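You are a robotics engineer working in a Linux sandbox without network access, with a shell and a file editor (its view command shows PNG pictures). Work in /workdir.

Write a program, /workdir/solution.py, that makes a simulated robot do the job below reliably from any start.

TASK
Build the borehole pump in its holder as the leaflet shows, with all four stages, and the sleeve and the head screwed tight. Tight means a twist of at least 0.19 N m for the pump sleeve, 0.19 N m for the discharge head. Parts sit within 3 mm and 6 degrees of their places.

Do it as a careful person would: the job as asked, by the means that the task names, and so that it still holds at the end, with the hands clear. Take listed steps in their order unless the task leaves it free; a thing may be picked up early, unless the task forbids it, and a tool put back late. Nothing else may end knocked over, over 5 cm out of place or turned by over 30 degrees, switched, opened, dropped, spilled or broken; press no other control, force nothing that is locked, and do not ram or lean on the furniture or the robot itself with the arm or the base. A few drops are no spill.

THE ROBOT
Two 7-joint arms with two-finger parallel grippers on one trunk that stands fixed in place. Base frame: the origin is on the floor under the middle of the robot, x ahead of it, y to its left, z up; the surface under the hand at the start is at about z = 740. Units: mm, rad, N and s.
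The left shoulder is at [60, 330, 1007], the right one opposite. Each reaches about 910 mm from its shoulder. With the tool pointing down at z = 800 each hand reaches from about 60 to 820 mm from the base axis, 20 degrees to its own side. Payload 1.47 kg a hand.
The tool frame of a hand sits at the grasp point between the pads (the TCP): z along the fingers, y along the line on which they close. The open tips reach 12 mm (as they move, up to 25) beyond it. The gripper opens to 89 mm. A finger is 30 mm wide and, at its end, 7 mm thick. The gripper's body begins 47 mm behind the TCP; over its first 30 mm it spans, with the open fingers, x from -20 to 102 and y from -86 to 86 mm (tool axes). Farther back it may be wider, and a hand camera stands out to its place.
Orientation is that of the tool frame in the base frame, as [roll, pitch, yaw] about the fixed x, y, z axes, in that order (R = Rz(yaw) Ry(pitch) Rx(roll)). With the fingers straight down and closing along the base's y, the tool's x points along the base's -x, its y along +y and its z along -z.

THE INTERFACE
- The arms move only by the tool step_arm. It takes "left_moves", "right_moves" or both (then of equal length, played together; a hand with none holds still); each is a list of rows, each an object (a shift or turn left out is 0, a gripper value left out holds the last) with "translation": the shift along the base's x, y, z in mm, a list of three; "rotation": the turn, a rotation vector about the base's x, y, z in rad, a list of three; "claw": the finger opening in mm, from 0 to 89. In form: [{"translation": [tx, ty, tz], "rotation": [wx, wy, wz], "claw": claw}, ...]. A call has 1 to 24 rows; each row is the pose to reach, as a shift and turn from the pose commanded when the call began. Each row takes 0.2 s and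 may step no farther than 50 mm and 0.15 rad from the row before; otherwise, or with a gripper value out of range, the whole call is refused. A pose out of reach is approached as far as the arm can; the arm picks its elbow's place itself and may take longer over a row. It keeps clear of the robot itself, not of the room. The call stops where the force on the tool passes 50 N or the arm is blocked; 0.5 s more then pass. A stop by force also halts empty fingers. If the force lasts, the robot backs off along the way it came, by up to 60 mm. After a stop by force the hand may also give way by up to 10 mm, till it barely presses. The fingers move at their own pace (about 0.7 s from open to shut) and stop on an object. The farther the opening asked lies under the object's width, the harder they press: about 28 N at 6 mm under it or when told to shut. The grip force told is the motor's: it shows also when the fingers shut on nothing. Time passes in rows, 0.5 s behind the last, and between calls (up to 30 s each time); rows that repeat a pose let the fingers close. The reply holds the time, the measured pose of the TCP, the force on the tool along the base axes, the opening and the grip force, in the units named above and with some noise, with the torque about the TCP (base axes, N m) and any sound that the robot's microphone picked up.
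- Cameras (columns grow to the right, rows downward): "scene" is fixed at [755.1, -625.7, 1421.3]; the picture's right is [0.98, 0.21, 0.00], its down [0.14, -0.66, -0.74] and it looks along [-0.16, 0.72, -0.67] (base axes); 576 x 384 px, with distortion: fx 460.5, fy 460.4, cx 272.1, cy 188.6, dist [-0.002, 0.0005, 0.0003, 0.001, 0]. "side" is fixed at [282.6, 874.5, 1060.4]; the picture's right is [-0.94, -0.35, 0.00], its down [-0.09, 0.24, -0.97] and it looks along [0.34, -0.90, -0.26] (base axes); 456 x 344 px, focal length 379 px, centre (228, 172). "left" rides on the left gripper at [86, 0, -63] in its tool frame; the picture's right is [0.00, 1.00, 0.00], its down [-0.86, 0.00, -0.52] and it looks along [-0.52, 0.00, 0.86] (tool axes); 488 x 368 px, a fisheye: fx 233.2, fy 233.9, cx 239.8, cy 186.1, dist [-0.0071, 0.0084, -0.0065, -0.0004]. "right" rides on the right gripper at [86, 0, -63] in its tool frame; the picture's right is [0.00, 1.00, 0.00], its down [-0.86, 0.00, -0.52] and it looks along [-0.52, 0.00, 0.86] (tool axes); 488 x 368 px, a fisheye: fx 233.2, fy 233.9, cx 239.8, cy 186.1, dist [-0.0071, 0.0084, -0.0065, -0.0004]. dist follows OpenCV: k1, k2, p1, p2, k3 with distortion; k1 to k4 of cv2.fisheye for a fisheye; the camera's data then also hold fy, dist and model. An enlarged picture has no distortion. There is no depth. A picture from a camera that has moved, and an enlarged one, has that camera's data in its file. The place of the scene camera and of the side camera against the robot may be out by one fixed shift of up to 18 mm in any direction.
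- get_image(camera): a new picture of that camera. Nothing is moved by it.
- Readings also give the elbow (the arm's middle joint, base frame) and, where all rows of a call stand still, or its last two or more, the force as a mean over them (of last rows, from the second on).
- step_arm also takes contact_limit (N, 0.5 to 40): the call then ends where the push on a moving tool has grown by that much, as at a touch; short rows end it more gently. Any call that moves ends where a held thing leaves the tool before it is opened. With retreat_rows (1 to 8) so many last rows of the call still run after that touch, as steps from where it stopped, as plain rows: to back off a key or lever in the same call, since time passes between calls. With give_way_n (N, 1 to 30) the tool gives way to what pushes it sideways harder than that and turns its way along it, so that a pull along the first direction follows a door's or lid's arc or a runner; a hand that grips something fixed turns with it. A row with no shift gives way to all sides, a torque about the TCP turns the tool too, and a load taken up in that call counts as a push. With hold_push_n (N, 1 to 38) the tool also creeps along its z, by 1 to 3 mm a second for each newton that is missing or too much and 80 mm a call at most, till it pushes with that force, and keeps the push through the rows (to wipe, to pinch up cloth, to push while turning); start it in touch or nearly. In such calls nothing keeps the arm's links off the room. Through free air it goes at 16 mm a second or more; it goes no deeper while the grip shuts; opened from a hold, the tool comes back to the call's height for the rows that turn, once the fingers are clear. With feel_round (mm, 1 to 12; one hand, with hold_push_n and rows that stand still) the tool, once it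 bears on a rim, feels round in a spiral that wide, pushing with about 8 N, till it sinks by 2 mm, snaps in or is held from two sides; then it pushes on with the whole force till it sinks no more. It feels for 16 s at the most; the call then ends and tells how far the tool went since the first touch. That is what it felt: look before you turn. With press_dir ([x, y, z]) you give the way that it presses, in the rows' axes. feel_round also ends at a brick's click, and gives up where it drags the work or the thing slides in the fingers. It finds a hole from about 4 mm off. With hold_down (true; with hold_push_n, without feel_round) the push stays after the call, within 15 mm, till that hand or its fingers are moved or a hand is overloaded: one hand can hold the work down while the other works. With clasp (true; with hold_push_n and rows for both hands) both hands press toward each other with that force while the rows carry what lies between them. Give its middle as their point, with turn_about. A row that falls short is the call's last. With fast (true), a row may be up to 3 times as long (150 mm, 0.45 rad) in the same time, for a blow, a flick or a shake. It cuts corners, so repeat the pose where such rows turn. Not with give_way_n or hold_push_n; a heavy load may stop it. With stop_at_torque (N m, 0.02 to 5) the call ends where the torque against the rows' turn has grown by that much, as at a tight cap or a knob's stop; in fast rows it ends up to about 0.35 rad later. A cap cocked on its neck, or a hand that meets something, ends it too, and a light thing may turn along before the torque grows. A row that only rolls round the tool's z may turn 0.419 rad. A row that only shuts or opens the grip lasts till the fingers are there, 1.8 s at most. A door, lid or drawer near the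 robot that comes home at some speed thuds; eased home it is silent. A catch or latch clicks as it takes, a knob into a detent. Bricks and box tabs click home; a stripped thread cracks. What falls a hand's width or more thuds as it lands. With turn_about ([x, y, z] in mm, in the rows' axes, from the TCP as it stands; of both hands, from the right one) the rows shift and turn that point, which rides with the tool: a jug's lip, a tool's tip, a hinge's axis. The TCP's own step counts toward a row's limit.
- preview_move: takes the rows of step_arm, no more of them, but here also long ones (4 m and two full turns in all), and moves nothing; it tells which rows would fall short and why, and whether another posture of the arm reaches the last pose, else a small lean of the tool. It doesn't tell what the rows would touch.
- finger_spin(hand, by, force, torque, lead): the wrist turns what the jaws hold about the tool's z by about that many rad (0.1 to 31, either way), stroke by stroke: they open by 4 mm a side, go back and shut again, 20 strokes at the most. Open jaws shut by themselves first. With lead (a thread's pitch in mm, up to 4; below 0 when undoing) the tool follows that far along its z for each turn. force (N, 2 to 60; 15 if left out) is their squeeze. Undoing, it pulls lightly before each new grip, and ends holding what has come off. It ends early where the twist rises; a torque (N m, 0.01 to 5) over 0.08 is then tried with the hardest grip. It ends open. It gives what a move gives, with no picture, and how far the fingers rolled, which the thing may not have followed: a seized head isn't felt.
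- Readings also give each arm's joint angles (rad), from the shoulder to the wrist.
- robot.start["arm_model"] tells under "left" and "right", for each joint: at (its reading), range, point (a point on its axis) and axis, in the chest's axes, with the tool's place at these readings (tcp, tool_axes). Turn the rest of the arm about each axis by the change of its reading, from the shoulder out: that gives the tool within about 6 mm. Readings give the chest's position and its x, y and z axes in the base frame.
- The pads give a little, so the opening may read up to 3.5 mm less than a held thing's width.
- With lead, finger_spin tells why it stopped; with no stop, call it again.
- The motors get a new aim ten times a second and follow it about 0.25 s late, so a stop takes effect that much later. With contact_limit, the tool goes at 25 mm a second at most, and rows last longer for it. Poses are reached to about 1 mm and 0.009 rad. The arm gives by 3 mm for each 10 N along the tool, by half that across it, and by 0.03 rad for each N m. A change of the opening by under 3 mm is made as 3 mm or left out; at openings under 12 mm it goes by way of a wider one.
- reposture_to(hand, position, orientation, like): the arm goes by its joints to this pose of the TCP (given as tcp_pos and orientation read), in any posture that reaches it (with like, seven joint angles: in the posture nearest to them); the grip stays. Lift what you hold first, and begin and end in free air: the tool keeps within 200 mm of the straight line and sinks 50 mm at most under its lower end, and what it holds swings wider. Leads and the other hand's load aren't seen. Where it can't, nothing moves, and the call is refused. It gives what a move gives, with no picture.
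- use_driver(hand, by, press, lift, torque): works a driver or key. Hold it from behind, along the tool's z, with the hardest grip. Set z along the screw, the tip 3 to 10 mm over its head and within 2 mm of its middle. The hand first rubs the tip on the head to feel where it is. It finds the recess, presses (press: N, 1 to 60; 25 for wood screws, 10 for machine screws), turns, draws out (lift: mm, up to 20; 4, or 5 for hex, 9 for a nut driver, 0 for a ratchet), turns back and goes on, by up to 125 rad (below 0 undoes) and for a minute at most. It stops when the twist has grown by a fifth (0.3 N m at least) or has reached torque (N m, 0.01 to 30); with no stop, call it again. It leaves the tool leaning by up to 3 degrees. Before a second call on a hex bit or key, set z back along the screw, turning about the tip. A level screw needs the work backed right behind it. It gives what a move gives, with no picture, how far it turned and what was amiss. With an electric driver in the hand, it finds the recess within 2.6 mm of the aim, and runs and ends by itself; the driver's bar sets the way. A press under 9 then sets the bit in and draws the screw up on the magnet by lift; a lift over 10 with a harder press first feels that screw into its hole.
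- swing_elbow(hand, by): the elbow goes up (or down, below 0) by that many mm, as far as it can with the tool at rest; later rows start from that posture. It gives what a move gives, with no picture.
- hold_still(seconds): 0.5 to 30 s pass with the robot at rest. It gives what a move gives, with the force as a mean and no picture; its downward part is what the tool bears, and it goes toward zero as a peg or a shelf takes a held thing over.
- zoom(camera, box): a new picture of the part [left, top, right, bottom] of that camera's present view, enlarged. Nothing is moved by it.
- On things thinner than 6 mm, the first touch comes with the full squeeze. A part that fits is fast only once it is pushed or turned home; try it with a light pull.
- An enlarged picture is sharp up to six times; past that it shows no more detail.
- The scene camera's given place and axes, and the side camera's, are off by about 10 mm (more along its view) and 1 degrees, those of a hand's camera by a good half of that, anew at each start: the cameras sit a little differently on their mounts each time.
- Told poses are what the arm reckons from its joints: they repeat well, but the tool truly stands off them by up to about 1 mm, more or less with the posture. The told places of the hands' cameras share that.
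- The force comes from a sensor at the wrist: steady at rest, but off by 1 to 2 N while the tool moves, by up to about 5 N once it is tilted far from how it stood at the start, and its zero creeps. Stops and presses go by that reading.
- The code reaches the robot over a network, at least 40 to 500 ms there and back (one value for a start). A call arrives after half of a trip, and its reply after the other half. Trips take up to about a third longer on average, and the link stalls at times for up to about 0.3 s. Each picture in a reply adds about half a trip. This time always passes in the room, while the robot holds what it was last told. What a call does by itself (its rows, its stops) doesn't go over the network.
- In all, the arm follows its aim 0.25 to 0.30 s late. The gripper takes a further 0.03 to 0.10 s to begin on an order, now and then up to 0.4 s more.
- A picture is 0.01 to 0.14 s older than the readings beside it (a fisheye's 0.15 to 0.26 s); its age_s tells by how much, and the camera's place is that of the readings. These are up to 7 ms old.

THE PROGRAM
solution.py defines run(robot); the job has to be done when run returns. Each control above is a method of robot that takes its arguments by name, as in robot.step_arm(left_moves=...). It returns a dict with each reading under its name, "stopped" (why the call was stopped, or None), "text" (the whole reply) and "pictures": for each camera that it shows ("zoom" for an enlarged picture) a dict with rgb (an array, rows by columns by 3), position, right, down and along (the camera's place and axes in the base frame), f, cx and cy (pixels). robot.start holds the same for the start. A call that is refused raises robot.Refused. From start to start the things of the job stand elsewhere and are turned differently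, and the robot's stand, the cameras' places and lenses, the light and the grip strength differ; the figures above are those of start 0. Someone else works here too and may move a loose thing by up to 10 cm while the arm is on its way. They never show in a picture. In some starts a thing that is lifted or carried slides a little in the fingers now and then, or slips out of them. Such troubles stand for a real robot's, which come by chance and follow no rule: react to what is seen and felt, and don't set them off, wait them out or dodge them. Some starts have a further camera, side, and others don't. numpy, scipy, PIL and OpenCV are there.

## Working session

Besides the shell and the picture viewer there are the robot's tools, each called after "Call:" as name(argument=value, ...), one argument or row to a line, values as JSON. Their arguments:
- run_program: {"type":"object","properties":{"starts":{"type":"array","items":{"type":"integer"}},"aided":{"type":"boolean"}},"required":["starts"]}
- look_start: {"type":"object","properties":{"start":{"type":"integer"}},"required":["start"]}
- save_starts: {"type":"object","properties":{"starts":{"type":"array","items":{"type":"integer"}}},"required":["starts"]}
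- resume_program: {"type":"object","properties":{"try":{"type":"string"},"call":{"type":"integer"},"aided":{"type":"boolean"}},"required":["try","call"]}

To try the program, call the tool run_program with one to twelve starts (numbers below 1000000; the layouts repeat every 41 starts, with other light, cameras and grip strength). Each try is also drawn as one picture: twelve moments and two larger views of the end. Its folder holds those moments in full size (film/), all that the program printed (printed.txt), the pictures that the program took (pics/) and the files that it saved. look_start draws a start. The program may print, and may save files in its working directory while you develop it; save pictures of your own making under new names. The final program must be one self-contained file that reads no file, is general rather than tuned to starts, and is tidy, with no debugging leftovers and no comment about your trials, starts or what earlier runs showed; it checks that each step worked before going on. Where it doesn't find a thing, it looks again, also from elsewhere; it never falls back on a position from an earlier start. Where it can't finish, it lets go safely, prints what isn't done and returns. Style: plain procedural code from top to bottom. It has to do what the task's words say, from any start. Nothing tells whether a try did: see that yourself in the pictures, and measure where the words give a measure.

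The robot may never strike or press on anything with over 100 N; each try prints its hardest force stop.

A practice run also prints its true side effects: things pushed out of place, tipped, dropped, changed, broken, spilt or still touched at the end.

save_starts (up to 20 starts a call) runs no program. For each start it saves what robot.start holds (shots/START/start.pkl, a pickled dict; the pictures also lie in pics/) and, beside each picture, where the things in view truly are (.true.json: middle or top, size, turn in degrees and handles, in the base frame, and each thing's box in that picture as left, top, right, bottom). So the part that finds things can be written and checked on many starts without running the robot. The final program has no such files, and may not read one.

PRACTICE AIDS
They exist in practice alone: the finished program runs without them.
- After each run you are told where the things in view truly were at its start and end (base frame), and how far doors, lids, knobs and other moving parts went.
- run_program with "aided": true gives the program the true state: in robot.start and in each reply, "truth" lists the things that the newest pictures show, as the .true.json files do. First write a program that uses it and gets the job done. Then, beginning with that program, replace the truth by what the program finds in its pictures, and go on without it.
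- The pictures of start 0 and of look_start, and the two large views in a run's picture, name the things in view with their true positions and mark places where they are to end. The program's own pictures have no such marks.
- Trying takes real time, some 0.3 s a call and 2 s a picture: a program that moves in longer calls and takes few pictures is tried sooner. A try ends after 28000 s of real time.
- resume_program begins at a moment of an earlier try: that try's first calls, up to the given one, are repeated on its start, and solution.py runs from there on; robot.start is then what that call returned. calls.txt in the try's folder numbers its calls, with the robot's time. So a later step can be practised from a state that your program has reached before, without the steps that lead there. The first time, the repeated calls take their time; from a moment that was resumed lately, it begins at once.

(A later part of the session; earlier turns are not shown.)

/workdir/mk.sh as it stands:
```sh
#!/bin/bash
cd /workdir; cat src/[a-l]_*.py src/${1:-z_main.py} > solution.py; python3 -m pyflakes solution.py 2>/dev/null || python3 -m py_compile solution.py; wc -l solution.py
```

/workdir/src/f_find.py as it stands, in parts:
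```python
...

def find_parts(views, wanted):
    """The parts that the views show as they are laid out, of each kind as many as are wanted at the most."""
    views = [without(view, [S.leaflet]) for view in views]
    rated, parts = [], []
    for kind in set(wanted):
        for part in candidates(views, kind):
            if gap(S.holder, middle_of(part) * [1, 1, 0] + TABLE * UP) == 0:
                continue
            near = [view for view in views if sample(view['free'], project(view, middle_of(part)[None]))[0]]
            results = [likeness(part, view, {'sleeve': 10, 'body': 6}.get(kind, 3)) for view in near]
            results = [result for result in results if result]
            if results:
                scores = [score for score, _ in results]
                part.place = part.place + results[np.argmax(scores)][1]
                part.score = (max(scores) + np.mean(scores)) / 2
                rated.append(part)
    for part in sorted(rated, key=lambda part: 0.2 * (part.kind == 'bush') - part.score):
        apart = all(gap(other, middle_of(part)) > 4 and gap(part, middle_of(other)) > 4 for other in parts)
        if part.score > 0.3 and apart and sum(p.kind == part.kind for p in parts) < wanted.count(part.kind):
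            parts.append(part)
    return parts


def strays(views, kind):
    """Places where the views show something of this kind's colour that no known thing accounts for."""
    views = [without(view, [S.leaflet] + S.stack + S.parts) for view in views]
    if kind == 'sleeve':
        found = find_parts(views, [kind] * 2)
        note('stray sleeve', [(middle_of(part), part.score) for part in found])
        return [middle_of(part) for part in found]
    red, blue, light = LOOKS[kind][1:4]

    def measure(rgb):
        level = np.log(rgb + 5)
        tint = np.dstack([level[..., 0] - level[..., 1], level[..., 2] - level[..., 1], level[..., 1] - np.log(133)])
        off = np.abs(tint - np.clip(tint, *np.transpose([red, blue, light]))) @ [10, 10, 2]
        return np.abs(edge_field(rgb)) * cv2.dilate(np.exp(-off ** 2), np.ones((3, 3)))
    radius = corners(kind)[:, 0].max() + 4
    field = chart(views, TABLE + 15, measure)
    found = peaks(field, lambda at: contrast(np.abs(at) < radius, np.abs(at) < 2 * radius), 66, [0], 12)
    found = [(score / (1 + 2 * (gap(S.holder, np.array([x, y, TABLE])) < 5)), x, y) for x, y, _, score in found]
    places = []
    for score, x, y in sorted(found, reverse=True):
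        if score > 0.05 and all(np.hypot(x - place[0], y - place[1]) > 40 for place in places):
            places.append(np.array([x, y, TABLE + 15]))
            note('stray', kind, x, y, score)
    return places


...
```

Call:
run_program(
  starts=[137,166],
  aided=true,
)

```text
start 137: the program ran to its end; ended at 565 s after 294 calls; force stops 0; side effects: none; picture: runs/039_start137/film.png
truly, at the start (base frame, mm): inlet body middle [569.0, 244.0, 813.0], turned 160.0 degrees; inlet screen middle [453.0, 396.0, 752.0], turned 157.0 degrees; stage impeller middle [773.0, 208.0, 749.0], turned -145.0 degrees; stage diffuser middle [523.0, 11.0, 750.0], turned -95.0 degrees; stage impeller middle [565.0, 388.0, 749.0], turned 166.0 degrees; stage diffuser middle [796.0, -90.0, 750.0], turned -92.0 degrees; stage impeller middle [684.0, 264.0, 749.0], turned 138.0 degrees; stage diffuser middle [395.0, -30.0, 750.0], turned -80.0 degrees; stage impeller middle [493.0, 288.0, 749.0], turned -92.0 degrees; stage diffuser middle [822.0, -190.0, 750.0], turned -37.0 degrees; bearing spider middle [670.0, 413.0, 748.0], turned 67.0 degrees; flanged shaft bush middle [548.0, 128.0, 752.0], turned 177.0 degrees; valve seat middle [389.0, -158.0, 749.0], turned -107.0 degrees; valve poppet middle [606.0, 48.0, 754.0], turned -144.0 degrees; pump sleeve middle [636.0, -162.0, 769.0], turned 113.0 degrees; discharge head middle [722.0, 46.0, 762.0], turned -70.0 degrees
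truly, at the end (base frame, mm): inlet body middle [569.0, 244.0, 813.0], turned 160.0 degrees; inlet screen middle [453.0, 396.0, 752.0], turned 157.0 degrees; stage impeller middle [773.0, 208.0, 749.0], turned -145.0 degrees; stage diffuser middle [629.0, 331.0, 750.0], turned 0.0 degrees; stage impeller middle [565.0, 388.0, 749.0], turned 166.0 degrees; stage diffuser middle [796.0, -90.0, 750.0], turned -92.0 degrees; stage impeller middle [684.0, 264.0, 749.0], turned 138.0 degrees; stage diffuser middle [395.0, -30.0, 750.0], turned -80.0 degrees; stage impeller middle [422.0, 121.0, 749.0], turned 17.0 degrees; stage diffuser middle [822.0, -190.0, 750.0], turned -37.0 degrees; bearing spider middle [670.0, 413.0, 748.0], turned 67.0 degrees; flanged shaft bush middle [548.0, 128.0, 752.0], turned 177.0 degrees; valve seat middle [389.0, -158.0, 749.0], turned -107.0 degrees; valve poppet middle [606.0, 48.0, 754.0], turned -144.0 degrees; pump sleeve middle [480.0, -60.0, 808.0], turned -45.0 degrees; discharge head middle [722.0, 46.0, 762.0], turned -70.0 degrees

start 166: the program ran to its end; ended at 1179 s after 606 calls; force stops 0; side effects: bh impeller2 is still touched; picture: runs/039_start166/film.png
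truly, at the start (base frame, mm): inlet body middle [675.0, 74.0, 813.0], turned 171.0 degrees; inlet screen middle [508.0, 302.0, 752.0], turned 139.0 degrees; stage impeller middle [497.0, 101.0, 749.0], turned -107.0 degrees; stage diffuser middle [550.0, -82.0, 750.0], turned -15.0 degrees; stage impeller middle [720.0, 206.0, 749.0], turned 99.0 degrees; stage diffuser middle [511.0, -198.0, 750.0], turned 109.0 degrees; stage impeller middle [467.0, -77.0, 749.0], turned -142.0 degrees; stage diffuser middle [447.0, -324.0, 750.0], turned 28.0 degrees; stage impeller middle [635.0, 199.0, 749.0], turned 90.0 degrees; stage diffuser middle [705.0, -332.0, 750.0], turned -125.0 degrees; bearing spider middle [454.0, 392.0, 748.0], turned -147.0 degrees; flanged shaft bush middle [460.0, 193.0, 752.0], turned 67.0 degrees; valve seat middle [307.0, -78.0, 749.0], turned 152.0 degrees; valve poppet middle [540.0, 168.0, 754.0], turned 51.0 degrees; pump sleeve middle [662.0, -62.0, 769.0], turned 17.0 degrees; discharge head middle [710.0, -206.0, 762.0], turned 118.0 degrees
truly, at the end (base frame, mm): inlet body middle [675.0, 74.0, 813.0], turned 171.0 degrees; inlet screen middle [508.0, 302.0, 752.0], turned 139.0 degrees; stage impeller middle [637.0, 388.0, 749.0], turned 39.0 degrees; stage diffuser middle [450.0, -120.0, 750.0], turned -118.0 degrees; stage impeller middle [720.0, 206.0, 749.0], turned 99.0 degrees; stage diffuser middle [511.0, -198.0, 750.0], turned 109.0 degrees; stage impeller middle [172.0, 222.0, 740.0], turned 179.0 degrees; stage diffuser middle [447.0, -324.0, 750.0], turned 28.0 degrees; stage impeller middle [635.0, 199.0, 749.0], turned 90.0 degrees; stage diffuser middle [705.0, -332.0, 750.0], turned -125.0 degrees; bearing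 spider middle [454.0, 392.0, 748.0], turned -147.0 degrees; flanged shaft bush middle [460.0, 193.0, 752.0], turned 67.0 degrees; valve seat middle [307.0, -78.0, 749.0], turned 152.0 degrees; valve poppet middle [540.0, 168.0, 754.0], turned 51.0 degrees; pump sleeve middle [390.0, 31.0, 808.0], turned -45.0 degrees; discharge head middle [710.0, -206.0, 762.0], turned 118.0 degrees
```

```bash
cd /workdir && for d in runs/039*; do echo $d; grep -v -E " (missing|stray [^s])" $d/notes.txt | cut -c1-150; done
```

```text
runs/039_start137
42 mount right [-2.06 -3.53  2.63 -0.63 -0.54  0.59] [617.74 127.96 740.  ] [0.93 0.84 0.43 0.92 0.99]
66 mount left [-0.37 -5.68 -1.59 -1.22  0.49  0.21] [619.55 129.52 740.  ] [0.93 0.83 0.87 0.77 0.99]
66 [('impeller', 0.92), ('poppet', 0.89), ('seat', 0.89), ('impeller', 0.89), ('impeller', 0.86), ('diffuser', 0.85), ('impeller', 0.85), ('body', 0.8
85 stray sleeve [(array([ 636. , -162. ,  768.9]), 0.5315146542512783)]
98 pose sleeve 0.64 [ 635.3  -162.02  770.05] 89.88
98 TRUE sleeve ([636.0, -162.0, 769.0], 90)
110 locate sleeve 0.74 0.76 [-0.67 -0.89 -0.  ]
110 label 0.0
118 locate sleeve 0.6 0.57 [-0.31 -0.43 -0.  ]
118 label -0.08
118 across sleeve 0.63 right 3.14 1.4 True
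125 locate sleeve 0.57 0.58 [1.72 1.05 0.  ]
131 grip sleeve 58.0 [0.39 0.62 1.  ] 9.68
132 put sleeve 1.47 [480. -60. 740.]
155 stray sleeve [(array([479., -62., 808.]), 0.35009461681885123)]
167 pose sleeve 0.77 [478.99 -61.33 807.4 ] 0.19
167 TRUE sleeve ([480.0, -60.0, 808.0], 0)
171 locate sleeve 0.7 0.71 [ 0.74 -0.13  0.  ]
171 label 0.0
177 locate sleeve 0.63 0.64 [-0.31  0.52  0.  ]
177 label 0.06
177 ARROW True 1.0
177 FLIP impeller False 0.93
186 locate impeller 0.75 0.77 [ 3.25 -0.71  0.  ]
192 grip impeller 39.7 [ 0.05 -0.09  0.45] 0.15
227 pose impeller 0.83 [392.12 107.29 752.8 ] 0.71
227 TRUE impeller ([393.0, 107.0, 749.0], 0)
227 FLIP impeller True 0.92
239 locate impeller 0.83 0.84 [-0.23 -0.84  0.  ]
245 grip impeller 38.9 [ 0.41  0.46 -0.25] 0.15
246 TROUBLE list index out of range
246 put impeller 0.16 [420. 120. 740.]
274 pose impeller 0.83 [420.09 118.12 751.06] 0.86
274 TRUE impeller ([422.0, 120.0, 749.0], 0)
274 FLIP impeller False 0.92
284 locate impeller 0.82 0.84 [0.96 0.99 0.  ]
289 grip impeller 39.1 [0.15 0.89 1.05] 0.35
290 TROUBLE list index out of range
290 put impeller 0.16 [420. 120. 740.]
319 pose impeller 0.85 [419.84 118.81 751.12] 0.9
319 TRUE impeller ([422.0, 121.0, 749.0], 0)
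319 FLIP diffuser False 2.58
330 locate diffuser 0.81 0.82 [2.99 0.33 0.  ]
336 grip diffuser 50.5 [ 0.08 -0.08 -0.55] 45.61
338 put diffuser 0.01 [390.  259.  765.3]
372 pose diffuser 0.77 [386.67 268.84 765.3 ] 90.59
372 TRUE diffuser ([387.0, 269.0, 764.0], 90)
372 across diffuser 1.03 left 3.14 1.0 True
384 locate diffuser 0.72 0.75 [-0.28  0.97 -0.  ]
389 grip diffuser 50.5 [ 0.9  -0.43 -0.18] 33.69
390 put diffuser 1.0 [420. 240. 740.]
424 pose diffuser 0.79 [421.37 239.57 752.35] 1.15
424 TRUE diffuser ([422.0, 240.0, 750.0], 0)
424 STAND diffuser True
424 FLIP diffuser True 2.88
432 locate diffuser 0.84 0.87 [1.09 0.13 0.  ]
438 grip diffuser 50.5 [0.01 0.39 0.35] 45.72
439 put diffuser 1.24 [600.  461.  765.3]
458 grip diffuser 50.8 [ 1.23 -0.5  -0.16] 59.19
459 put diffuser 0.01 [390. 270. 760.]
493 pose diffuser 0.64 [389.02 268.31 746.9 ] 175.95
493 TRUE diffuser ([389.0, 269.0, 750.0], 180)
493 across diffuser 4.7 left 3.14 2.6 False
503 locate diffuser 0.76 0.76 [-0.37  0.83  0.  ]
509 grip diffuser 50.5 [-0.27  0.38 -0.08] 30.6
510 put diffuser 1.06 [450.  281.  765.3]
529 grip diffuser 50.5 [-0.08  0.99  0.31] 32.72
530 put diffuser 1.01 [630. 330. 740.]
533 swing left 3 21.3 -36.39
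564 pose diffuser 0.71 [629.32 329.75 752.19] 2.15
564 TRUE diffuser ([629.0, 331.0, 750.0], 0)
564 STAND diffuser True
runs/039_start166
47 mount right [ 2.26 -2.6   0.6  -0.11  0.6  -0.04] [569.61  29.01 740.  ] [0.92 0.83 0.87 0.91 0.92]
73 mount left [  3.62  -6.96 -12.18  -0.12  -1.18   1.17] [569.39  29.45 740.  ] [0.95 0.85 0.87 0.82 0.98]
73 [('impeller', 0.92), ('impeller', 0.91), ('impeller', 0.87), ('poppet', 0.87), ('seat', 0.87), ('diffuser', 0.85), ('screen', 0.84), ('head', 0.84)
92 stray sleeve [(array([662. , -62. , 768.9]), 0.5574442142872895)]
107 pose sleeve 0.29 [657.12 -68.51 751.91] 88.35
107 TRUE sleeve ([662.0, -62.0, 769.0], 90)
135 stray sleeve [(array([667. , -60. , 768.9]), 0.6648478413405955)]
149 pose sleeve 0.79 [662.52 -61.93 770.29] 89.98
149 TRUE sleeve ([662.0, -62.0, 769.0], 90)
156 locate sleeve 0.51 0.56 [-1.04 -0.66 -0.01]
156 label 0.04
156 across sleeve 0.9 right 0 0.8 True
164 locate sleeve 0.57 0.55 [ 0.99 -0.52  0.  ]
171 grip sleeve 58.0 [-0.26  0.34  0.09] 44.52
173 put sleeve 0.21 [390.  30. 740.]
196 stray sleeve [(array([390.,  31., 808.]), 0.34285026162409604)]
207 pose sleeve 0.75 [390.01  30.29 807.44] 179.6
207 TRUE sleeve ([390.0, 31.0, 808.0], 0)
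214 locate sleeve 0.71 0.73 [-0.25  0.25  0.  ]
214 label 0.0
219 locate sleeve 0.65 0.65 [ 0.76 -0.34  0.  ]
219 label -0.02
225 locate sleeve 0.67 0.67 [0.11 0.23 0.  ]
225 label -0.09
225 ARROW True 1.0
225 FLIP impeller False 0.92
237 locate impeller 0.73 0.82 [0.35 1.   0.  ]
243 grip impeller 39.5 [0.65 0.4  0.15] 0.38
276 pose impeller 0.8 [626.08 446.65 751.19] 142.46
276 TRUE impeller ([626.0, 448.0, 752.0], 142)
276 across impeller 3.55 left 3.14 2.4 False
284 locate impeller 0.73 0.74 [ 0.57  0.17 -0.  ]
290 grip impeller 39.5 [0.21 0.17 0.36] 5.23
292 put impeller 0.53 [630.  409.  759.9]
311 grip impeller 40.1 [-0.63 -0.09  0.09] 32.89
313 put impeller 0.63 [630. 420. 740.]
350 pose impeller 0.79 [628.5  420.07 751.07] 0.78
350 TRUE impeller ([629.0, 421.0, 749.0], 0)
350 STAND impeller True
350 FLIP impeller True 0.92
358 locate impeller 0.74 0.79 [0.69 0.4  0.  ]
365 grip impeller 39.1 [0.11 0.13 0.05] 0.12
368 REFUSED reposture_to left [630.0, 420.0, 990.3493916830024] it found no way there; nothing moved
387 swing left 3 11.47 -204.03
387 swing left 2 32.35 -177.07
407 pose impeller 0.8 [636.27 387.96 751.07] 0.7
407 TRUE impeller ([637.0, 388.0, 749.0], 0)
407 FLIP impeller False 0.92
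417 locate impeller 0.79 0.78 [0.81 1.26 0.  ]
424 grip impeller 38.8 [ 0.09 -0.66  0.35] 0.15
458 pose impeller 0.07 [412.63  49.34 760.02] 163.99
458 TRUE impeller ([635.0, 199.0, 749.0], 0)
476 pose impeller 0.21 [527.94  41.74 741.65] 108.26
476 TRUE impeller ([635.0, 199.0, 749.0], 0)
530 TROUBLE list index out of range
530 FLIP diffuser False 2.48
539 locate diffuser 0.79 0.79 [0.39 0.59 0.  ]
545 grip diffuser 50.7 [ 0.06 -0.68  0.55] 45.79
547 put diffuser 0.05 [390.  259.  765.3]
583 pose impeller 0.23 [535.59  79.49 741.99] 146.48
583 TRUE impeller ([635.0, 199.0, 749.0], 0)
601 pose impeller 0.19 [436.66  67.14 771.01] 91.23
601 TRUE impeller ([635.0, 199.0, 749.0], 0)
619 pose diffuser 0.76 [387.28 269.41 764.22] 90.72
619 TRUE diffuser ([388.0, 269.0, 764.0], 90)
677 across diffuser 1.03 left 3.14 1.0 True
686 locate diffuser 0.76 0.8 [ 0.41  2.14 -0.  ]
692 grip diffuser 50.4 [ 0.72 -0.2  -0.18] 33.52
694 put diffuser 0.84 [ 450. -120.  740.]
734 pose impeller 0.36 [ 449.78 -308.26  735.82] 136.89
734 TRUE impeller ([635.0, 199.0, 749.0], 0)
752 pose impeller 0.22 [ 442.13 -346.77  764.05] 59.74
752 TRUE impeller ([635.0, 199.0, 749.0], 0)
771 pose diffuser 0.7 [ 448.67 -120.43  749.19] 5.0
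771 TRUE diffuser ([449.0, -120.0, 750.0], 0)
828 STAND diffuser True
828 FLIP diffuser True 2.51
838 locate diffuser 0.75 0.76 [-0.22 -0.29  0.  ]
843 grip diffuser 50.7 [ 0.54  0.49 -0.15] 45.9
845 put diffuser 1.02 [570.  461.  765.3]
863 grip diffuser 50.7 [-0.05  0.41 -0.06] 59.3
865 put diffuser 0.04 [390. 270. 760.]
903 pose impeller 0.2 [441.92  69.01 781.9 ] 91.23
903 TRUE impeller None
921 pose impeller 0.26 [526.84  68.6  725.42] 105.27
921 TRUE impeller None
939 pose diffuser 0.58 [388.8  268.86 745.02] 176.04
939 TRUE diffuser None
999 across diffuser 4.7 left 3.14 2.6 False
1007 locate diffuser 0.68 0.69 [ 0.14 -0.11  0.  ]
1014 grip diffuser 50.7 [ 0.03 -0.14 -0.18] 31.0
1015 put diffuser 1.02 [570.  461.  765.3]
1035 grip diffuser 50.4 [0.06 0.1  0.31] 32.6
1036 put diffuser 0.84 [ 450. -120.  740.]
1076 pose impeller 0.32 [ 444.48 -313.61  761.52] 88.03
1076 TRUE impeller ([635.0, 199.0, 749.0], 0)
1096 pose impeller 0.22 [ 442.18 -346.73  763.85] 59.81
1096 TRUE impeller ([635.0, 199.0, 749.0], 0)
1117 pose diffuser 0.79 [ 449.3  -120.94  751.  ] 1.03
1117 TRUE diffuser ([450.0, -120.0, 750.0], 0)
1179 STAND diffuser True
```

```bash
cd /workdir && python3 - <<'E'
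def sub(p,a,b):
    s=open(p).read(); assert s.count(a)==1,(p,a,s.count(a)); open(p,'w').write(s.replace(a,b))
f='src/f_find.py'
sub(f,"def find_parts(views, wanted):","def find_parts(views, wanted, least=0.3):")
sub(f,"part.score > 0.3 and apart","part.score > least and apart")
sub(f,"find_parts(views, [kind] * 2)","find_parts(views, [kind] * 2, 0.2)")
E
./mk.sh
```

```text
1553 solution.py
```

Call:
run_program(
  starts=[123,125,128,95,99,107,180,185,189,192,178,164],
  aided=true,
)

```text
start 123: the program ran to its end; ended at 893 s after 395 calls; force stops 0; side effects: none; picture: runs/040_start123/film.png
truly, at the start (base frame, mm): inlet body middle [701.0, 270.0, 813.0], turned 64.0 degrees; inlet screen middle [574.0, -56.0, 752.0], turned 141.0 degrees; stage impeller middle [376.0, 201.0, 749.0], turned 68.0 degrees; stage diffuser middle [437.0, -4.0, 750.0], turned 56.0 degrees; stage impeller middle [456.0, 169.0, 749.0], turned 44.0 degrees; stage diffuser middle [564.0, -151.0, 750.0], turned 159.0 degrees; stage impeller middle [542.0, 386.0, 749.0], turned -54.0 degrees; stage diffuser middle [438.0, -147.0, 750.0], turned -41.0 degrees; stage impeller middle [680.0, 414.0, 749.0], turned -106.0 degrees; stage diffuser middle [708.0, 6.0, 750.0], turned -106.0 degrees; bearing spider middle [547.0, 211.0, 748.0], turned 155.0 degrees; flanged shaft bush middle [645.0, -38.0, 752.0], turned -169.0 degrees; valve seat middle [686.0, -134.0, 749.0], turned 7.0 degrees; valve poppet middle [470.0, -245.0, 754.0], turned 154.0 degrees; pump sleeve middle [871.0, -116.0, 769.0], turned 19.0 degrees; discharge head middle [588.0, -287.0, 762.0], turned -83.0 degrees
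truly, at the end (base frame, mm): inlet body middle [570.0, 80.0, 821.0], turned 91.0 degrees; inlet screen middle [571.0, 80.0, 770.0], turned -105.0 degrees; stage impeller middle [570.0, 80.0, 863.0], turned -29.0 degrees; stage diffuser middle [570.0, 80.0, 824.0], turned 163.0 degrees; stage impeller middle [570.0, 80.0, 843.0], turned -29.0 degrees; stage diffuser middle [570.0, 80.0, 804.0], turned -80.0 degrees; stage impeller middle [570.0, 80.0, 823.0], turned 31.0 degrees; stage diffuser middle [570.0, 80.0, 844.0], turned 83.0 degrees; stage impeller middle [570.0, 80.0, 803.0], turned -29.0 degrees; stage diffuser middle [570.0, 80.0, 864.0], turned -43.0 degrees; bearing spider middle [570.0, 80.0, 882.0], turned -128.0 degrees; flanged shaft bush middle [570.0, 80.0, 886.0], turned -58.0 degrees; valve seat middle [570.0, 80.0, 899.0], turned 130.0 degrees; valve poppet middle [570.0, 80.0, 915.0], turned -61.0 degrees; pump sleeve middle [570.0, 80.0, 850.0], turned -65.0 degrees; discharge head middle [570.0, 80.0, 932.0], turned 56.0 degrees
The pump is built, with the sleeve and the head screwed tight.

start 125: the program ran to its end; ended at 828 s after 434 calls; force stops 0; side effects: none; picture: runs/040_start125/film.png
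truly, at the start (base frame, mm): inlet body middle [675.0, 74.0, 813.0], turned 171.0 degrees; inlet screen middle [508.0, 302.0, 752.0], turned 139.0 degrees; stage impeller middle [497.0, 101.0, 749.0], turned -107.0 degrees; stage diffuser middle [550.0, -82.0, 750.0], turned -15.0 degrees; stage impeller middle [720.0, 206.0, 749.0], turned 99.0 degrees; stage diffuser middle [511.0, -198.0, 750.0], turned 109.0 degrees; stage impeller middle [467.0, -77.0, 749.0], turned -142.0 degrees; stage diffuser middle [447.0, -324.0, 750.0], turned 28.0 degrees; stage impeller middle [635.0, 199.0, 749.0], turned 90.0 degrees; stage diffuser middle [705.0, -332.0, 750.0], turned -125.0 degrees; bearing spider middle [454.0, 392.0, 748.0], turned -147.0 degrees; flanged shaft bush middle [460.0, 193.0, 752.0], turned 67.0 degrees; valve seat middle [307.0, -78.0, 749.0], turned 152.0 degrees; valve poppet middle [540.0, 168.0, 754.0], turned 51.0 degrees; pump sleeve middle [662.0, -62.0, 769.0], turned 17.0 degrees; discharge head middle [710.0, -206.0, 762.0], turned 118.0 degrees
truly, at the end (base frame, mm): inlet body middle [570.0, 30.0, 821.0], turned 88.0 degrees; inlet screen middle [570.0, 30.0, 770.0], turned -161.0 degrees; stage impeller middle [570.0, 29.0, 803.0], turned -152.0 degrees; stage diffuser middle [570.0, 29.0, 804.0], turned 57.0 degrees; stage impeller middle [570.0, 30.0, 843.0], turned -151.0 degrees; stage diffuser middle [570.0, 30.0, 844.0], turned -147.0 degrees; stage impeller middle [570.0, 29.0, 863.0], turned -31.0 degrees; stage diffuser middle [570.0, 30.0, 864.0], turned 133.0 degrees; stage impeller middle [570.0, 30.0, 823.0], turned 149.0 degrees; stage diffuser middle [570.0, 30.0, 824.0], turned -7.0 degrees; bearing spider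 middle [570.0, 29.0, 882.0], turned -89.0 degrees; flanged shaft bush middle [570.0, 30.0, 886.0], turned 161.0 degrees; valve seat middle [570.0, 30.0, 899.0], turned -103.0 degrees; valve poppet middle [570.0, 29.0, 915.0], turned 141.0 degrees; pump sleeve middle [570.0, 30.0, 850.0], turned 29.0 degrees; discharge head middle [570.0, 30.0, 932.0], turned -125.0 degrees
the holder is not seen clearly
Trying again: the screen was not gripped.
The pump is built, with the sleeve and the head screwed tight.

start 128: the program ran to its end; ended at 920 s after 427 calls; force stops 0; side effects: none; picture: runs/040_start128/film.png
truly, at the start (base frame, mm): inlet body middle [668.0, 62.0, 813.0], turned -139.0 degrees; inlet screen middle [502.0, 511.0, 752.0], turned 36.0 degrees; stage impeller middle [729.0, 185.0, 749.0], turned 95.0 degrees; stage diffuser middle [829.0, -43.0, 750.0], turned -157.0 degrees; stage impeller middle [696.0, 314.0, 749.0], turned 91.0 degrees; stage diffuser middle [760.0, 69.0, 750.0], turned 180.0 degrees; stage impeller middle [498.0, 253.0, 749.0], turned 18.0 degrees; stage diffuser middle [496.0, 7.0, 750.0], turned -119.0 degrees; stage impeller middle [646.0, 453.0, 749.0], turned 87.0 degrees; stage diffuser middle [466.0, 173.0, 750.0], turned 174.0 degrees; bearing spider middle [492.0, 375.0, 748.0], turned 120.0 degrees; flanged shaft bush middle [577.0, 290.0, 752.0], turned 177.0 degrees; valve seat middle [410.0, -71.0, 749.0], turned 64.0 degrees; valve poppet middle [639.0, -28.0, 754.0], turned -116.0 degrees; pump sleeve middle [678.0, -172.0, 769.0], turned 85.0 degrees; discharge head middle [518.0, -217.0, 762.0], turned -7.0 degrees
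truly, at the end (base frame, mm): inlet body middle [570.0, 130.0, 821.0], turned -90.0 degrees; inlet screen middle [570.0, 130.0, 770.0], turned 90.0 degrees; stage impeller middle [570.0, 130.0, 863.0], turned -150.0 degrees; stage diffuser middle [570.0, 129.0, 864.0], turned -82.0 degrees; stage impeller middle [570.0, 130.0, 823.0], turned 149.0 degrees; stage diffuser middle [570.0, 131.0, 844.0], turned -180.0 degrees; stage impeller middle [570.0, 130.0, 843.0], turned 90.0 degrees; stage diffuser middle [570.0, 131.0, 824.0], turned 1.0 degrees; stage impeller middle [570.0, 130.0, 803.0], turned 150.0 degrees; stage diffuser middle [571.0, 130.0, 804.0], turned -86.0 degrees; bearing spider middle [570.0, 130.0, 882.0], turned -159.0 degrees; flanged shaft bush middle [570.0, 130.0, 886.0], turned -77.0 degrees; valve seat middle [570.0, 130.0, 899.0], turned -159.0 degrees; valve poppet middle [570.0, 130.0, 915.0], turned -22.0 degrees; pump sleeve middle [570.0, 130.0, 850.0], turned -6.0 degrees; discharge head middle [570.0, 130.0, 932.0], turned 90.0 degrees
Trying again: the sleeve slipped out of the fingers.
The pump is built, with the sleeve and the head screwed tight.

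start 95: the program ran to its end; ended at 875 s after 413 calls; force stops 0; side effects: none; picture: runs/040_start95/film.png
truly, at the start (base frame, mm): inlet body middle [463.0, 131.0, 813.0], turned -80.0 degrees; inlet screen middle [371.0, 22.0, 752.0], turned 35.0 degrees; stage impeller middle [707.0, 360.0, 749.0], turned -110.0 degrees; stage diffuser middle [644.0, -137.0, 750.0], turned -10.0 degrees; stage impeller middle [597.0, 398.0, 749.0], turned -18.0 degrees; stage diffuser middle [786.0, -309.0, 750.0], turned 113.0 degrees; stage impeller middle [629.0, 83.0, 749.0], turned -30.0 degrees; stage diffuser middle [561.0, -244.0, 750.0], turned -115.0 degrees; stage impeller middle [666.0, 240.0, 749.0], turned 166.0 degrees; stage diffuser middle [506.0, -398.0, 750.0], turned -47.0 degrees; bearing spider middle [328.0, 170.0, 748.0], turned -108.0 degrees; flanged shaft bush middle [648.0, -75.0, 752.0], turned 15.0 degrees; valve seat middle [350.0, -310.0, 749.0], turned -162.0 degrees; valve poppet middle [503.0, -76.0, 754.0], turned 99.0 degrees; pump sleeve middle [439.0, -127.0, 769.0], turned -52.0 degrees; discharge head middle [734.0, -180.0, 762.0], turned 30.0 degrees
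truly, at the end (base frame, mm): inlet body middle [570.0, -21.0, 821.0], turned -91.0 degrees; inlet screen middle [570.0, -21.0, 770.0], turned 137.0 degrees; stage impeller middle [570.0, -21.0, 863.0], turned -91.0 degrees; stage diffuser middle [570.0, -21.0, 824.0], turned 97.0 degrees; stage impeller middle [570.0, -21.0, 823.0], turned 30.0 degrees; stage diffuser middle [570.0, -20.0, 864.0], turned -157.0 degrees; stage impeller middle [570.0, -21.0, 803.0], turned 29.0 degrees; stage diffuser middle [570.0, -20.0, 844.0], turned -13.0 degrees; stage impeller middle [570.0, -21.0, 843.0], turned -90.0 degrees; stage diffuser middle [570.0, -21.0, 804.0], turned 91.0 degrees; bearing spider middle [570.0, -21.0, 882.0], turned 162.0 degrees; flanged shaft bush middle [570.0, -21.0, 886.0], turned 53.0 degrees; valve seat middle [570.0, -21.0, 899.0], turned -54.0 degrees; valve poppet middle [570.0, -21.0, 915.0], turned 74.0 degrees; pump sleeve middle [570.0, -21.0, 850.0], turned -45.0 degrees; discharge head middle [570.0, -21.0, 932.0], turned 147.0 degrees
Trying again: the diffuser was not gripped.
The pump is built, with the sleeve and the head screwed tight.

start 99: the program ran to its end; ended at 1664 s after 748 calls; force stops 0; side effects: none; picture: runs/040_start99/film.png
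truly, at the start (base frame, mm): inlet body middle [878.0, -80.0, 813.0], turned 21.0 degrees; inlet screen middle [510.0, 362.0, 752.0], turned 58.0 degrees; stage impeller middle [563.0, 508.0, 749.0], turned -131.0 degrees; stage diffuser middle [614.0, -73.0, 750.0], turned 117.0 degrees; stage impeller middle [703.0, 230.0, 749.0], turned -45.0 degrees; stage diffuser middle [351.0, -205.0, 750.0], turned -112.0 degrees; stage impeller middle [749.0, 10.0, 749.0], turned -36.0 degrees; stage diffuser middle [697.0, -249.0, 750.0], turned 121.0 degrees; stage impeller middle [573.0, 278.0, 749.0], turned -167.0 degrees; stage diffuser middle [526.0, 19.0, 750.0], turned 76.0 degrees; bearing spider middle [528.0, 176.0, 748.0], turned -157.0 degrees; flanged shaft bush middle [696.0, 395.0, 752.0], turned 126.0 degrees; valve seat middle [541.0, -155.0, 749.0], turned 174.0 degrees; valve poppet middle [399.0, 17.0, 754.0], turned -170.0 degrees; pump sleeve middle [741.0, 111.0, 769.0], turned -110.0 degrees; discharge head middle [737.0, -114.0, 762.0], turned -79.0 degrees
truly, at the end (base frame, mm): inlet body middle [620.0, 80.0, 821.0], turned -92.0 degrees; inlet screen middle [620.0, 80.0, 770.0], turned 111.0 degrees; stage impeller middle [620.0, 80.0, 803.0], turned -91.0 degrees; stage diffuser middle [620.0, 80.0, 824.0], turned -137.0 degrees; stage impeller middle [620.0, 80.0, 823.0], turned 27.0 degrees; stage diffuser middle [620.0, 81.0, 864.0], turned -18.0 degrees; stage impeller middle [620.0, 80.0, 863.0], turned -29.0 degrees; stage diffuser middle [620.0, 80.0, 844.0], turned -137.0 degrees; stage impeller middle [620.0, 80.0, 843.0], turned -92.0 degrees; stage diffuser middle [620.0, 80.0, 804.0], turned 79.0 degrees; bearing spider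 middle [620.0, 80.0, 882.0], turned -111.0 degrees; flanged shaft bush middle [620.0, 80.0, 886.0], turned -177.0 degrees; valve seat middle [620.0, 80.0, 899.0], turned -75.0 degrees; valve poppet middle [621.0, 79.0, 915.0], turned 137.0 degrees; pump sleeve middle [620.0, 80.0, 850.0], turned -62.0 degrees; discharge head middle [620.0, 81.0, 936.0], turned -133.0 degrees
Trying again: the body does not go onto its seat.
Trying again: the head does not come tight.
Trying again: the head is not found.
Trying again: the head is not found.
Trying again: the head is not found.
Trying again: the head is not found.
Trying again: the head is not found.
Stopped: the head could not be built in. Not done: head

start 107: the program ran to its end; ended at 961 s after 413 calls; force stops 0; side effects: none; picture: runs/040_start107/film.png
truly, at the start (base frame, mm): inlet body middle [620.0, -136.0, 813.0], turned -18.0 degrees; inlet screen middle [583.0, 222.0, 752.0], turned 36.0 degrees; stage impeller middle [488.0, 136.0, 749.0], turned -125.0 degrees; stage diffuser middle [387.0, -3.0, 750.0], turned 171.0 degrees; stage impeller middle [495.0, -17.0, 749.0], turned 146.0 degrees; stage diffuser middle [413.0, -99.0, 750.0], turned 59.0 degrees; stage impeller middle [740.0, 215.0, 749.0], turned 48.0 degrees; stage diffuser middle [540.0, -225.0, 750.0], turned -70.0 degrees; stage impeller middle [706.0, 394.0, 749.0], turned 38.0 degrees; stage diffuser middle [646.0, 77.0, 750.0], turned -3.0 degrees; bearing spider middle [426.0, 327.0, 748.0], turned -31.0 degrees; flanged shaft bush middle [514.0, 69.0, 752.0], turned -165.0 degrees; valve seat middle [598.0, -378.0, 749.0], turned 108.0 degrees; valve poppet middle [643.0, 11.0, 754.0], turned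 123.0 degrees; pump sleeve middle [832.0, -107.0, 769.0], turned 163.0 degrees; discharge head middle [728.0, -251.0, 762.0], turned 67.0 degrees
truly, at the end (base frame, mm): inlet body middle [570.0, 30.0, 821.0], turned 88.0 degrees; inlet screen middle [570.0, 30.0, 770.0], turned 118.0 degrees; stage impeller middle [570.0, 30.0, 843.0], turned -94.0 degrees; stage diffuser middle [570.0, 30.0, 864.0], turned -91.0 degrees; stage impeller middle [570.0, 30.0, 803.0], turned 87.0 degrees; stage diffuser middle [570.0, 30.0, 844.0], turned 179.0 degrees; stage impeller middle [570.0, 30.0, 863.0], turned 149.0 degrees; stage diffuser middle [570.0, 30.0, 824.0], turned 49.0 degrees; stage impeller middle [570.0, 30.0, 823.0], turned 90.0 degrees; stage diffuser middle [571.0, 30.0, 804.0], turned -30.0 degrees; bearing spider middle [570.0, 31.0, 882.0], turned -152.0 degrees; flanged shaft bush middle [570.0, 30.0, 886.0], turned -114.0 degrees; valve seat middle [570.0, 31.0, 899.0], turned -116.0 degrees; valve poppet middle [571.0, 30.0, 915.0], turned 166.0 degrees; pump sleeve middle [570.0, 30.0, 850.0], turned -56.0 degrees; discharge head middle [570.0, 30.0, 932.0], turned -174.0 degrees
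The pump is built, with the sleeve and the head screwed tight.

start 180: the program ran to its end; ended at 800 s after 398 calls; force stops 0; side effects: none; picture: runs/040_start180/film.png
truly, at the start (base frame, mm): inlet body middle [811.0, -95.0, 813.0], turned 99.0 degrees; inlet screen middle [597.0, 180.0, 752.0], turned -162.0 degrees; stage impeller middle [499.0, 326.0, 749.0], turned -59.0 degrees; stage diffuser middle [302.0, -122.0, 750.0], turned -95.0 degrees; stage impeller middle [658.0, 365.0, 749.0], turned 145.0 degrees; stage diffuser middle [828.0, -253.0, 750.0], turned -177.0 degrees; stage impeller middle [401.0, 82.0, 749.0], turned -124.0 degrees; stage diffuser middle [588.0, -80.0, 750.0], turned -18.0 degrees; stage impeller middle [589.0, 284.0, 749.0], turned -79.0 degrees; stage diffuser middle [473.0, -231.0, 750.0], turned 120.0 degrees; bearing spider middle [351.0, 174.0, 748.0], turned -88.0 degrees; flanged shaft bush middle [517.0, 24.0, 752.0], turned 170.0 degrees; valve seat middle [465.0, -346.0, 749.0], turned 22.0 degrees; valve poppet middle [404.0, -57.0, 754.0], turned 41.0 degrees; pump sleeve middle [690.0, 8.0, 769.0], turned 158.0 degrees; discharge head middle [638.0, -221.0, 762.0], turned -90.0 degrees
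truly, at the end (base frame, mm): inlet body middle [570.0, 31.0, 821.0], turned 91.0 degrees; inlet screen middle [570.0, 30.0, 770.0], turned -85.0 degrees; stage impeller middle [570.0, 31.0, 843.0], turned -29.0 degrees; stage diffuser middle [570.0, 31.0, 844.0], turned 162.0 degrees; stage impeller middle [570.0, 30.0, 803.0], turned 151.0 degrees; stage diffuser middle [570.0, 31.0, 864.0], turned -144.0 degrees; stage impeller middle [570.0, 31.0, 863.0], turned -26.0 degrees; stage diffuser middle [570.0, 30.0, 804.0], turned 44.0 degrees; stage impeller middle [570.0, 31.0, 823.0], turned 30.0 degrees; stage diffuser middle [570.0, 31.0, 824.0], turned -137.0 degrees; bearing spider middle [570.0, 31.0, 882.0], turned -29.0 degrees; flanged shaft bush middle [570.0, 31.0, 886.0], turned 156.0 degrees; valve seat middle [570.0, 31.0, 899.0], turned -39.0 degrees; valve poppet middle [571.0, 31.0, 915.0], turned 162.0 degrees; pump sleeve middle [570.0, 31.0, 850.0], turned -32.0 degrees; discharge head middle [570.0, 31.0, 932.0], turned 30.0 degrees
The pump is built, with the sleeve and the head screwed tight.

start 185: the program ran to its end; ended at 884 s after 402 calls; force stops 0; side effects: none; picture: runs/040_start185/film.png
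truly, at the start (base frame, mm): inlet body middle [678.0, 52.0, 813.0], turned -171.0 degrees; inlet screen middle [434.0, 125.0, 752.0], turned 171.0 degrees; stage impeller middle [442.0, 26.0, 749.0], turned -27.0 degrees; stage diffuser middle [489.0, -145.0, 750.0], turned -90.0 degrees; stage impeller middle [678.0, 232.0, 749.0], turned -50.0 degrees; stage diffuser middle [503.0, -65.0, 750.0], turned -174.0 degrees; stage impeller middle [532.0, 255.0, 749.0], turned -136.0 degrees; stage diffuser middle [627.0, -32.0, 750.0], turned 156.0 degrees; stage impeller middle [690.0, 402.0, 749.0], turned 136.0 degrees; stage diffuser middle [602.0, -157.0, 750.0], turned 62.0 degrees; bearing spider middle [497.0, 461.0, 748.0], turned 37.0 degrees; flanged shaft bush middle [533.0, 311.0, 752.0], turned 107.0 degrees; valve seat middle [644.0, -252.0, 749.0], turned 156.0 degrees; valve poppet middle [509.0, 52.0, 754.0], turned -137.0 degrees; pump sleeve middle [773.0, -198.0, 769.0], turned -107.0 degrees; discharge head middle [777.0, -48.0, 762.0], turned 40.0 degrees
truly, at the end (base frame, mm): inlet body middle [570.0, 80.0, 821.0], turned -91.0 degrees; inlet screen middle [569.0, 80.0, 770.0], turned -99.0 degrees; stage impeller middle [570.0, 80.0, 863.0], turned 31.0 degrees; stage diffuser middle [570.0, 80.0, 864.0], turned 31.0 degrees; stage impeller middle [570.0, 80.0, 823.0], turned 30.0 degrees; stage diffuser middle [570.0, 81.0, 824.0], turned -68.0 degrees; stage impeller middle [570.0, 80.0, 843.0], turned -30.0 degrees; stage diffuser middle [570.0, 80.0, 804.0], turned -134.0 degrees; stage impeller middle [570.0, 81.0, 803.0], turned -150.0 degrees; stage diffuser middle [569.0, 80.0, 844.0], turned -177.0 degrees; bearing spider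 middle [570.0, 80.0, 882.0], turned 80.0 degrees; flanged shaft bush middle [570.0, 80.0, 886.0], turned 179.0 degrees; valve seat middle [570.0, 80.0, 899.0], turned -68.0 degrees; valve poppet middle [570.0, 80.0, 915.0], turned -64.0 degrees; pump sleeve middle [570.0, 80.0, 850.0], turned -43.0 degrees; discharge head middle [570.0, 80.0, 932.0], turned 68.0 degrees
The pump is built, with the sleeve and the head screwed tight.

start 189: the program ran to its end; ended at 887 s after 410 calls; force stops 0; side effects: none; picture: runs/040_start189/film.png
truly, at the start (base frame, mm): inlet body middle [620.0, -136.0, 813.0], turned -18.0 degrees; inlet screen middle [583.0, 222.0, 752.0], turned 36.0 degrees; stage impeller middle [488.0, 136.0, 749.0], turned -125.0 degrees; stage diffuser middle [387.0, -3.0, 750.0], turned 171.0 degrees; stage impeller middle [495.0, -17.0, 749.0], turned 146.0 degrees; stage diffuser middle [413.0, -99.0, 750.0], turned 59.0 degrees; stage impeller middle [740.0, 215.0, 749.0], turned 48.0 degrees; stage diffuser middle [540.0, -225.0, 750.0], turned -70.0 degrees; stage impeller middle [706.0, 394.0, 749.0], turned 38.0 degrees; stage diffuser middle [646.0, 77.0, 750.0], turned -3.0 degrees; bearing spider middle [426.0, 327.0, 748.0], turned -31.0 degrees; flanged shaft bush middle [514.0, 69.0, 752.0], turned -165.0 degrees; valve seat middle [598.0, -378.0, 749.0], turned 108.0 degrees; valve poppet middle [643.0, 11.0, 754.0], turned 123.0 degrees; pump sleeve middle [832.0, -107.0, 769.0], turned 163.0 degrees; discharge head middle [728.0, -251.0, 762.0], turned 67.0 degrees
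truly, at the end (base frame, mm): inlet body middle [570.0, 30.0, 821.0], turned 89.0 degrees; inlet screen middle [570.0, 30.0, 770.0], turned 117.0 degrees; stage impeller middle [570.0, 30.0, 843.0], turned -91.0 degrees; stage diffuser middle [570.0, 30.0, 844.0], turned -84.0 degrees; stage impeller middle [570.0, 30.0, 803.0], turned 89.0 degrees; stage diffuser middle [570.0, 30.0, 824.0], turned -179.0 degrees; stage impeller middle [570.0, 30.0, 863.0], turned 149.0 degrees; stage diffuser middle [570.0, 30.0, 864.0], turned 56.0 degrees; stage impeller middle [570.0, 30.0, 823.0], turned 88.0 degrees; stage diffuser middle [570.0, 30.0, 804.0], turned -28.0 degrees; bearing spider middle [571.0, 30.0, 882.0], turned -151.0 degrees; flanged shaft bush middle [570.0, 30.0, 886.0], turned 116.0 degrees; valve seat middle [570.0, 30.0, 899.0], turned -116.0 degrees; valve poppet middle [571.0, 30.0, 915.0], turned 167.0 degrees; pump sleeve middle [570.0, 30.0, 850.0], turned -55.0 degrees; discharge head middle [570.0, 30.0, 932.0], turned -175.0 degrees
The pump is built, with the sleeve and the head screwed tight.

start 192: the program ran to its end; ended at 851 s after 422 calls; force stops 0; side effects: none; picture: runs/040_start192/film.png
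truly, at the start (base frame, mm): inlet body middle [702.0, 48.0, 813.0], turned 113.0 degrees; inlet screen middle [627.0, 366.0, 752.0], turned -122.0 degrees; stage impeller middle [572.0, 464.0, 749.0], turned 73.0 degrees; stage diffuser middle [529.0, -74.0, 750.0], turned -75.0 degrees; stage impeller middle [493.0, 245.0, 749.0], turned -131.0 degrees; stage diffuser middle [529.0, -173.0, 750.0], turned -157.0 degrees; stage impeller middle [560.0, 283.0, 749.0], turned 88.0 degrees; stage diffuser middle [494.0, 75.0, 750.0], turned 102.0 degrees; stage impeller middle [483.0, 342.0, 749.0], turned 166.0 degrees; stage diffuser middle [339.0, -14.0, 750.0], turned 145.0 degrees; bearing spider middle [681.0, 256.0, 748.0], turned -122.0 degrees; flanged shaft bush middle [394.0, 154.0, 752.0], turned -109.0 degrees; valve seat middle [332.0, -255.0, 749.0], turned 119.0 degrees; valve poppet middle [628.0, 85.0, 754.0], turned 83.0 degrees; pump sleeve middle [785.0, -93.0, 769.0], turned -65.0 degrees; discharge head middle [573.0, -263.0, 762.0], turned -79.0 degrees
truly, at the end (base frame, mm): inlet body middle [570.0, 80.0, 821.0], turned 91.0 degrees; inlet screen middle [570.0, 81.0, 770.0], turned -64.0 degrees; stage impeller middle [570.0, 81.0, 843.0], turned 153.0 degrees; stage diffuser middle [570.0, 81.0, 824.0], turned 33.0 degrees; stage impeller middle [570.0, 80.0, 803.0], turned -29.0 degrees; stage diffuser middle [570.0, 80.0, 844.0], turned -52.0 degrees; stage impeller middle [570.0, 81.0, 823.0], turned 150.0 degrees; stage diffuser middle [570.0, 81.0, 804.0], turned -27.0 degrees; stage impeller middle [570.0, 81.0, 863.0], turned -89.0 degrees; stage diffuser middle [570.0, 81.0, 864.0], turned -96.0 degrees; bearing spider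 middle [570.0, 81.0, 882.0], turned -47.0 degrees; flanged shaft bush middle [570.0, 80.0, 886.0], turned -22.0 degrees; valve seat middle [570.0, 81.0, 899.0], turned -47.0 degrees; valve poppet middle [570.0, 81.0, 915.0], turned 145.0 degrees; pump sleeve middle [570.0, 80.0, 850.0], turned -18.0 degrees; discharge head middle [570.0, 80.0, 932.0], turned 59.0 degrees
Trying again: the impeller was not gripped.
The pump is built, with the sleeve and the head screwed tight.

start 178: the program ran to its end; ended at 832 s after 417 calls; force stops 0; side effects: none; picture: runs/040_start178/film.png
truly, at the start (base frame, mm): inlet body middle [569.0, 244.0, 813.0], turned 160.0 degrees; inlet screen middle [453.0, 396.0, 752.0], turned 157.0 degrees; stage impeller middle [773.0, 208.0, 749.0], turned -145.0 degrees; stage diffuser middle [523.0, 11.0, 750.0], turned -95.0 degrees; stage impeller middle [565.0, 388.0, 749.0], turned 166.0 degrees; stage diffuser middle [796.0, -90.0, 750.0], turned -92.0 degrees; stage impeller middle [684.0, 264.0, 749.0], turned 138.0 degrees; stage diffuser middle [395.0, -30.0, 750.0], turned -80.0 degrees; stage impeller middle [493.0, 288.0, 749.0], turned -92.0 degrees; stage diffuser middle [822.0, -190.0, 750.0], turned -37.0 degrees; bearing spider middle [670.0, 413.0, 748.0], turned 67.0 degrees; flanged shaft bush middle [548.0, 128.0, 752.0], turned 177.0 degrees; valve seat middle [389.0, -158.0, 749.0], turned -107.0 degrees; valve poppet middle [606.0, 48.0, 754.0], turned -144.0 degrees; pump sleeve middle [636.0, -162.0, 769.0], turned 113.0 degrees; discharge head middle [722.0, 46.0, 762.0], turned -70.0 degrees
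truly, at the end (base frame, mm): inlet body middle [620.0, 130.0, 821.0], turned 88.0 degrees; inlet screen middle [619.0, 130.0, 770.0], turned 38.0 degrees; stage impeller middle [620.0, 131.0, 863.0], turned -89.0 degrees; stage diffuser middle [620.0, 130.0, 804.0], turned 14.0 degrees; stage impeller middle [620.0, 130.0, 803.0], turned -88.0 degrees; stage diffuser middle [620.0, 130.0, 864.0], turned -32.0 degrees; stage impeller middle [620.0, 130.0, 823.0], turned -151.0 degrees; stage diffuser middle [621.0, 130.0, 824.0], turned 56.0 degrees; stage impeller middle [620.0, 131.0, 843.0], turned 148.0 degrees; stage diffuser middle [620.0, 131.0, 844.0], turned 6.0 degrees; bearing spider middle [620.0, 130.0, 882.0], turned 139.0 degrees; flanged shaft bush middle [620.0, 131.0, 886.0], turned 97.0 degrees; valve seat middle [620.0, 130.0, 899.0], turned -172.0 degrees; valve poppet middle [621.0, 130.0, 915.0], turned -129.0 degrees; pump sleeve middle [620.0, 130.0, 850.0], turned -17.0 degrees; discharge head middle [620.0, 130.0, 932.0], turned -73.0 degrees
The pump is built, with the sleeve and the head screwed tight.

start 164: the program ran to its end; ended at 1167 s after 537 calls; force stops 0; side effects: none; picture: runs/040_start164/film.png
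truly, at the start (base frame, mm): inlet body middle [701.0, 270.0, 813.0], turned 64.0 degrees; inlet screen middle [574.0, -56.0, 752.0], turned 141.0 degrees; stage impeller middle [376.0, 201.0, 749.0], turned 68.0 degrees; stage diffuser middle [437.0, -4.0, 750.0], turned 56.0 degrees; stage impeller middle [456.0, 169.0, 749.0], turned 44.0 degrees; stage diffuser middle [564.0, -151.0, 750.0], turned 159.0 degrees; stage impeller middle [542.0, 386.0, 749.0], turned -54.0 degrees; stage diffuser middle [438.0, -147.0, 750.0], turned -41.0 degrees; stage impeller middle [680.0, 414.0, 749.0], turned -106.0 degrees; stage diffuser middle [708.0, 6.0, 750.0], turned -106.0 degrees; bearing spider middle [547.0, 211.0, 748.0], turned 155.0 degrees; flanged shaft bush middle [645.0, -38.0, 752.0], turned -169.0 degrees; valve seat middle [686.0, -134.0, 749.0], turned 7.0 degrees; valve poppet middle [470.0, -245.0, 754.0], turned 154.0 degrees; pump sleeve middle [871.0, -116.0, 769.0], turned 19.0 degrees; discharge head middle [588.0, -287.0, 762.0], turned -83.0 degrees
truly, at the end (base frame, mm): inlet body middle [570.0, 80.0, 821.0], turned -89.0 degrees; inlet screen middle [570.0, 80.0, 770.0], turned -108.0 degrees; stage impeller middle [570.0, 80.0, 863.0], turned 32.0 degrees; stage diffuser middle [570.0, 80.0, 844.0], turned 164.0 degrees; stage impeller middle [570.0, 80.0, 843.0], turned 92.0 degrees; stage diffuser middle [571.0, 81.0, 804.0], turned -81.0 degrees; stage impeller middle [570.0, 80.0, 823.0], turned 32.0 degrees; stage diffuser middle [570.0, 81.0, 824.0], turned 85.0 degrees; stage impeller middle [570.0, 80.0, 803.0], turned -34.0 degrees; stage diffuser middle [570.0, 80.0, 864.0], turned -59.0 degrees; bearing spider middle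 [571.0, 80.0, 882.0], turned -132.0 degrees; flanged shaft bush middle [570.0, 81.0, 886.0], turned -47.0 degrees; valve seat middle [571.0, 81.0, 899.0], turned 130.0 degrees; valve poppet middle [571.0, 81.0, 915.0], turned -59.0 degrees; pump sleeve middle [570.0, 80.0, 850.0], turned -63.0 degrees; discharge head middle [570.0, 80.0, 932.0], turned 56.0 degrees
Trying again: the body slipped out of the fingers.
Trying again: the impeller was not gripped.
Trying again: the seat was not gripped.
The pump is built, with the sleeve and the head screwed tight.
```

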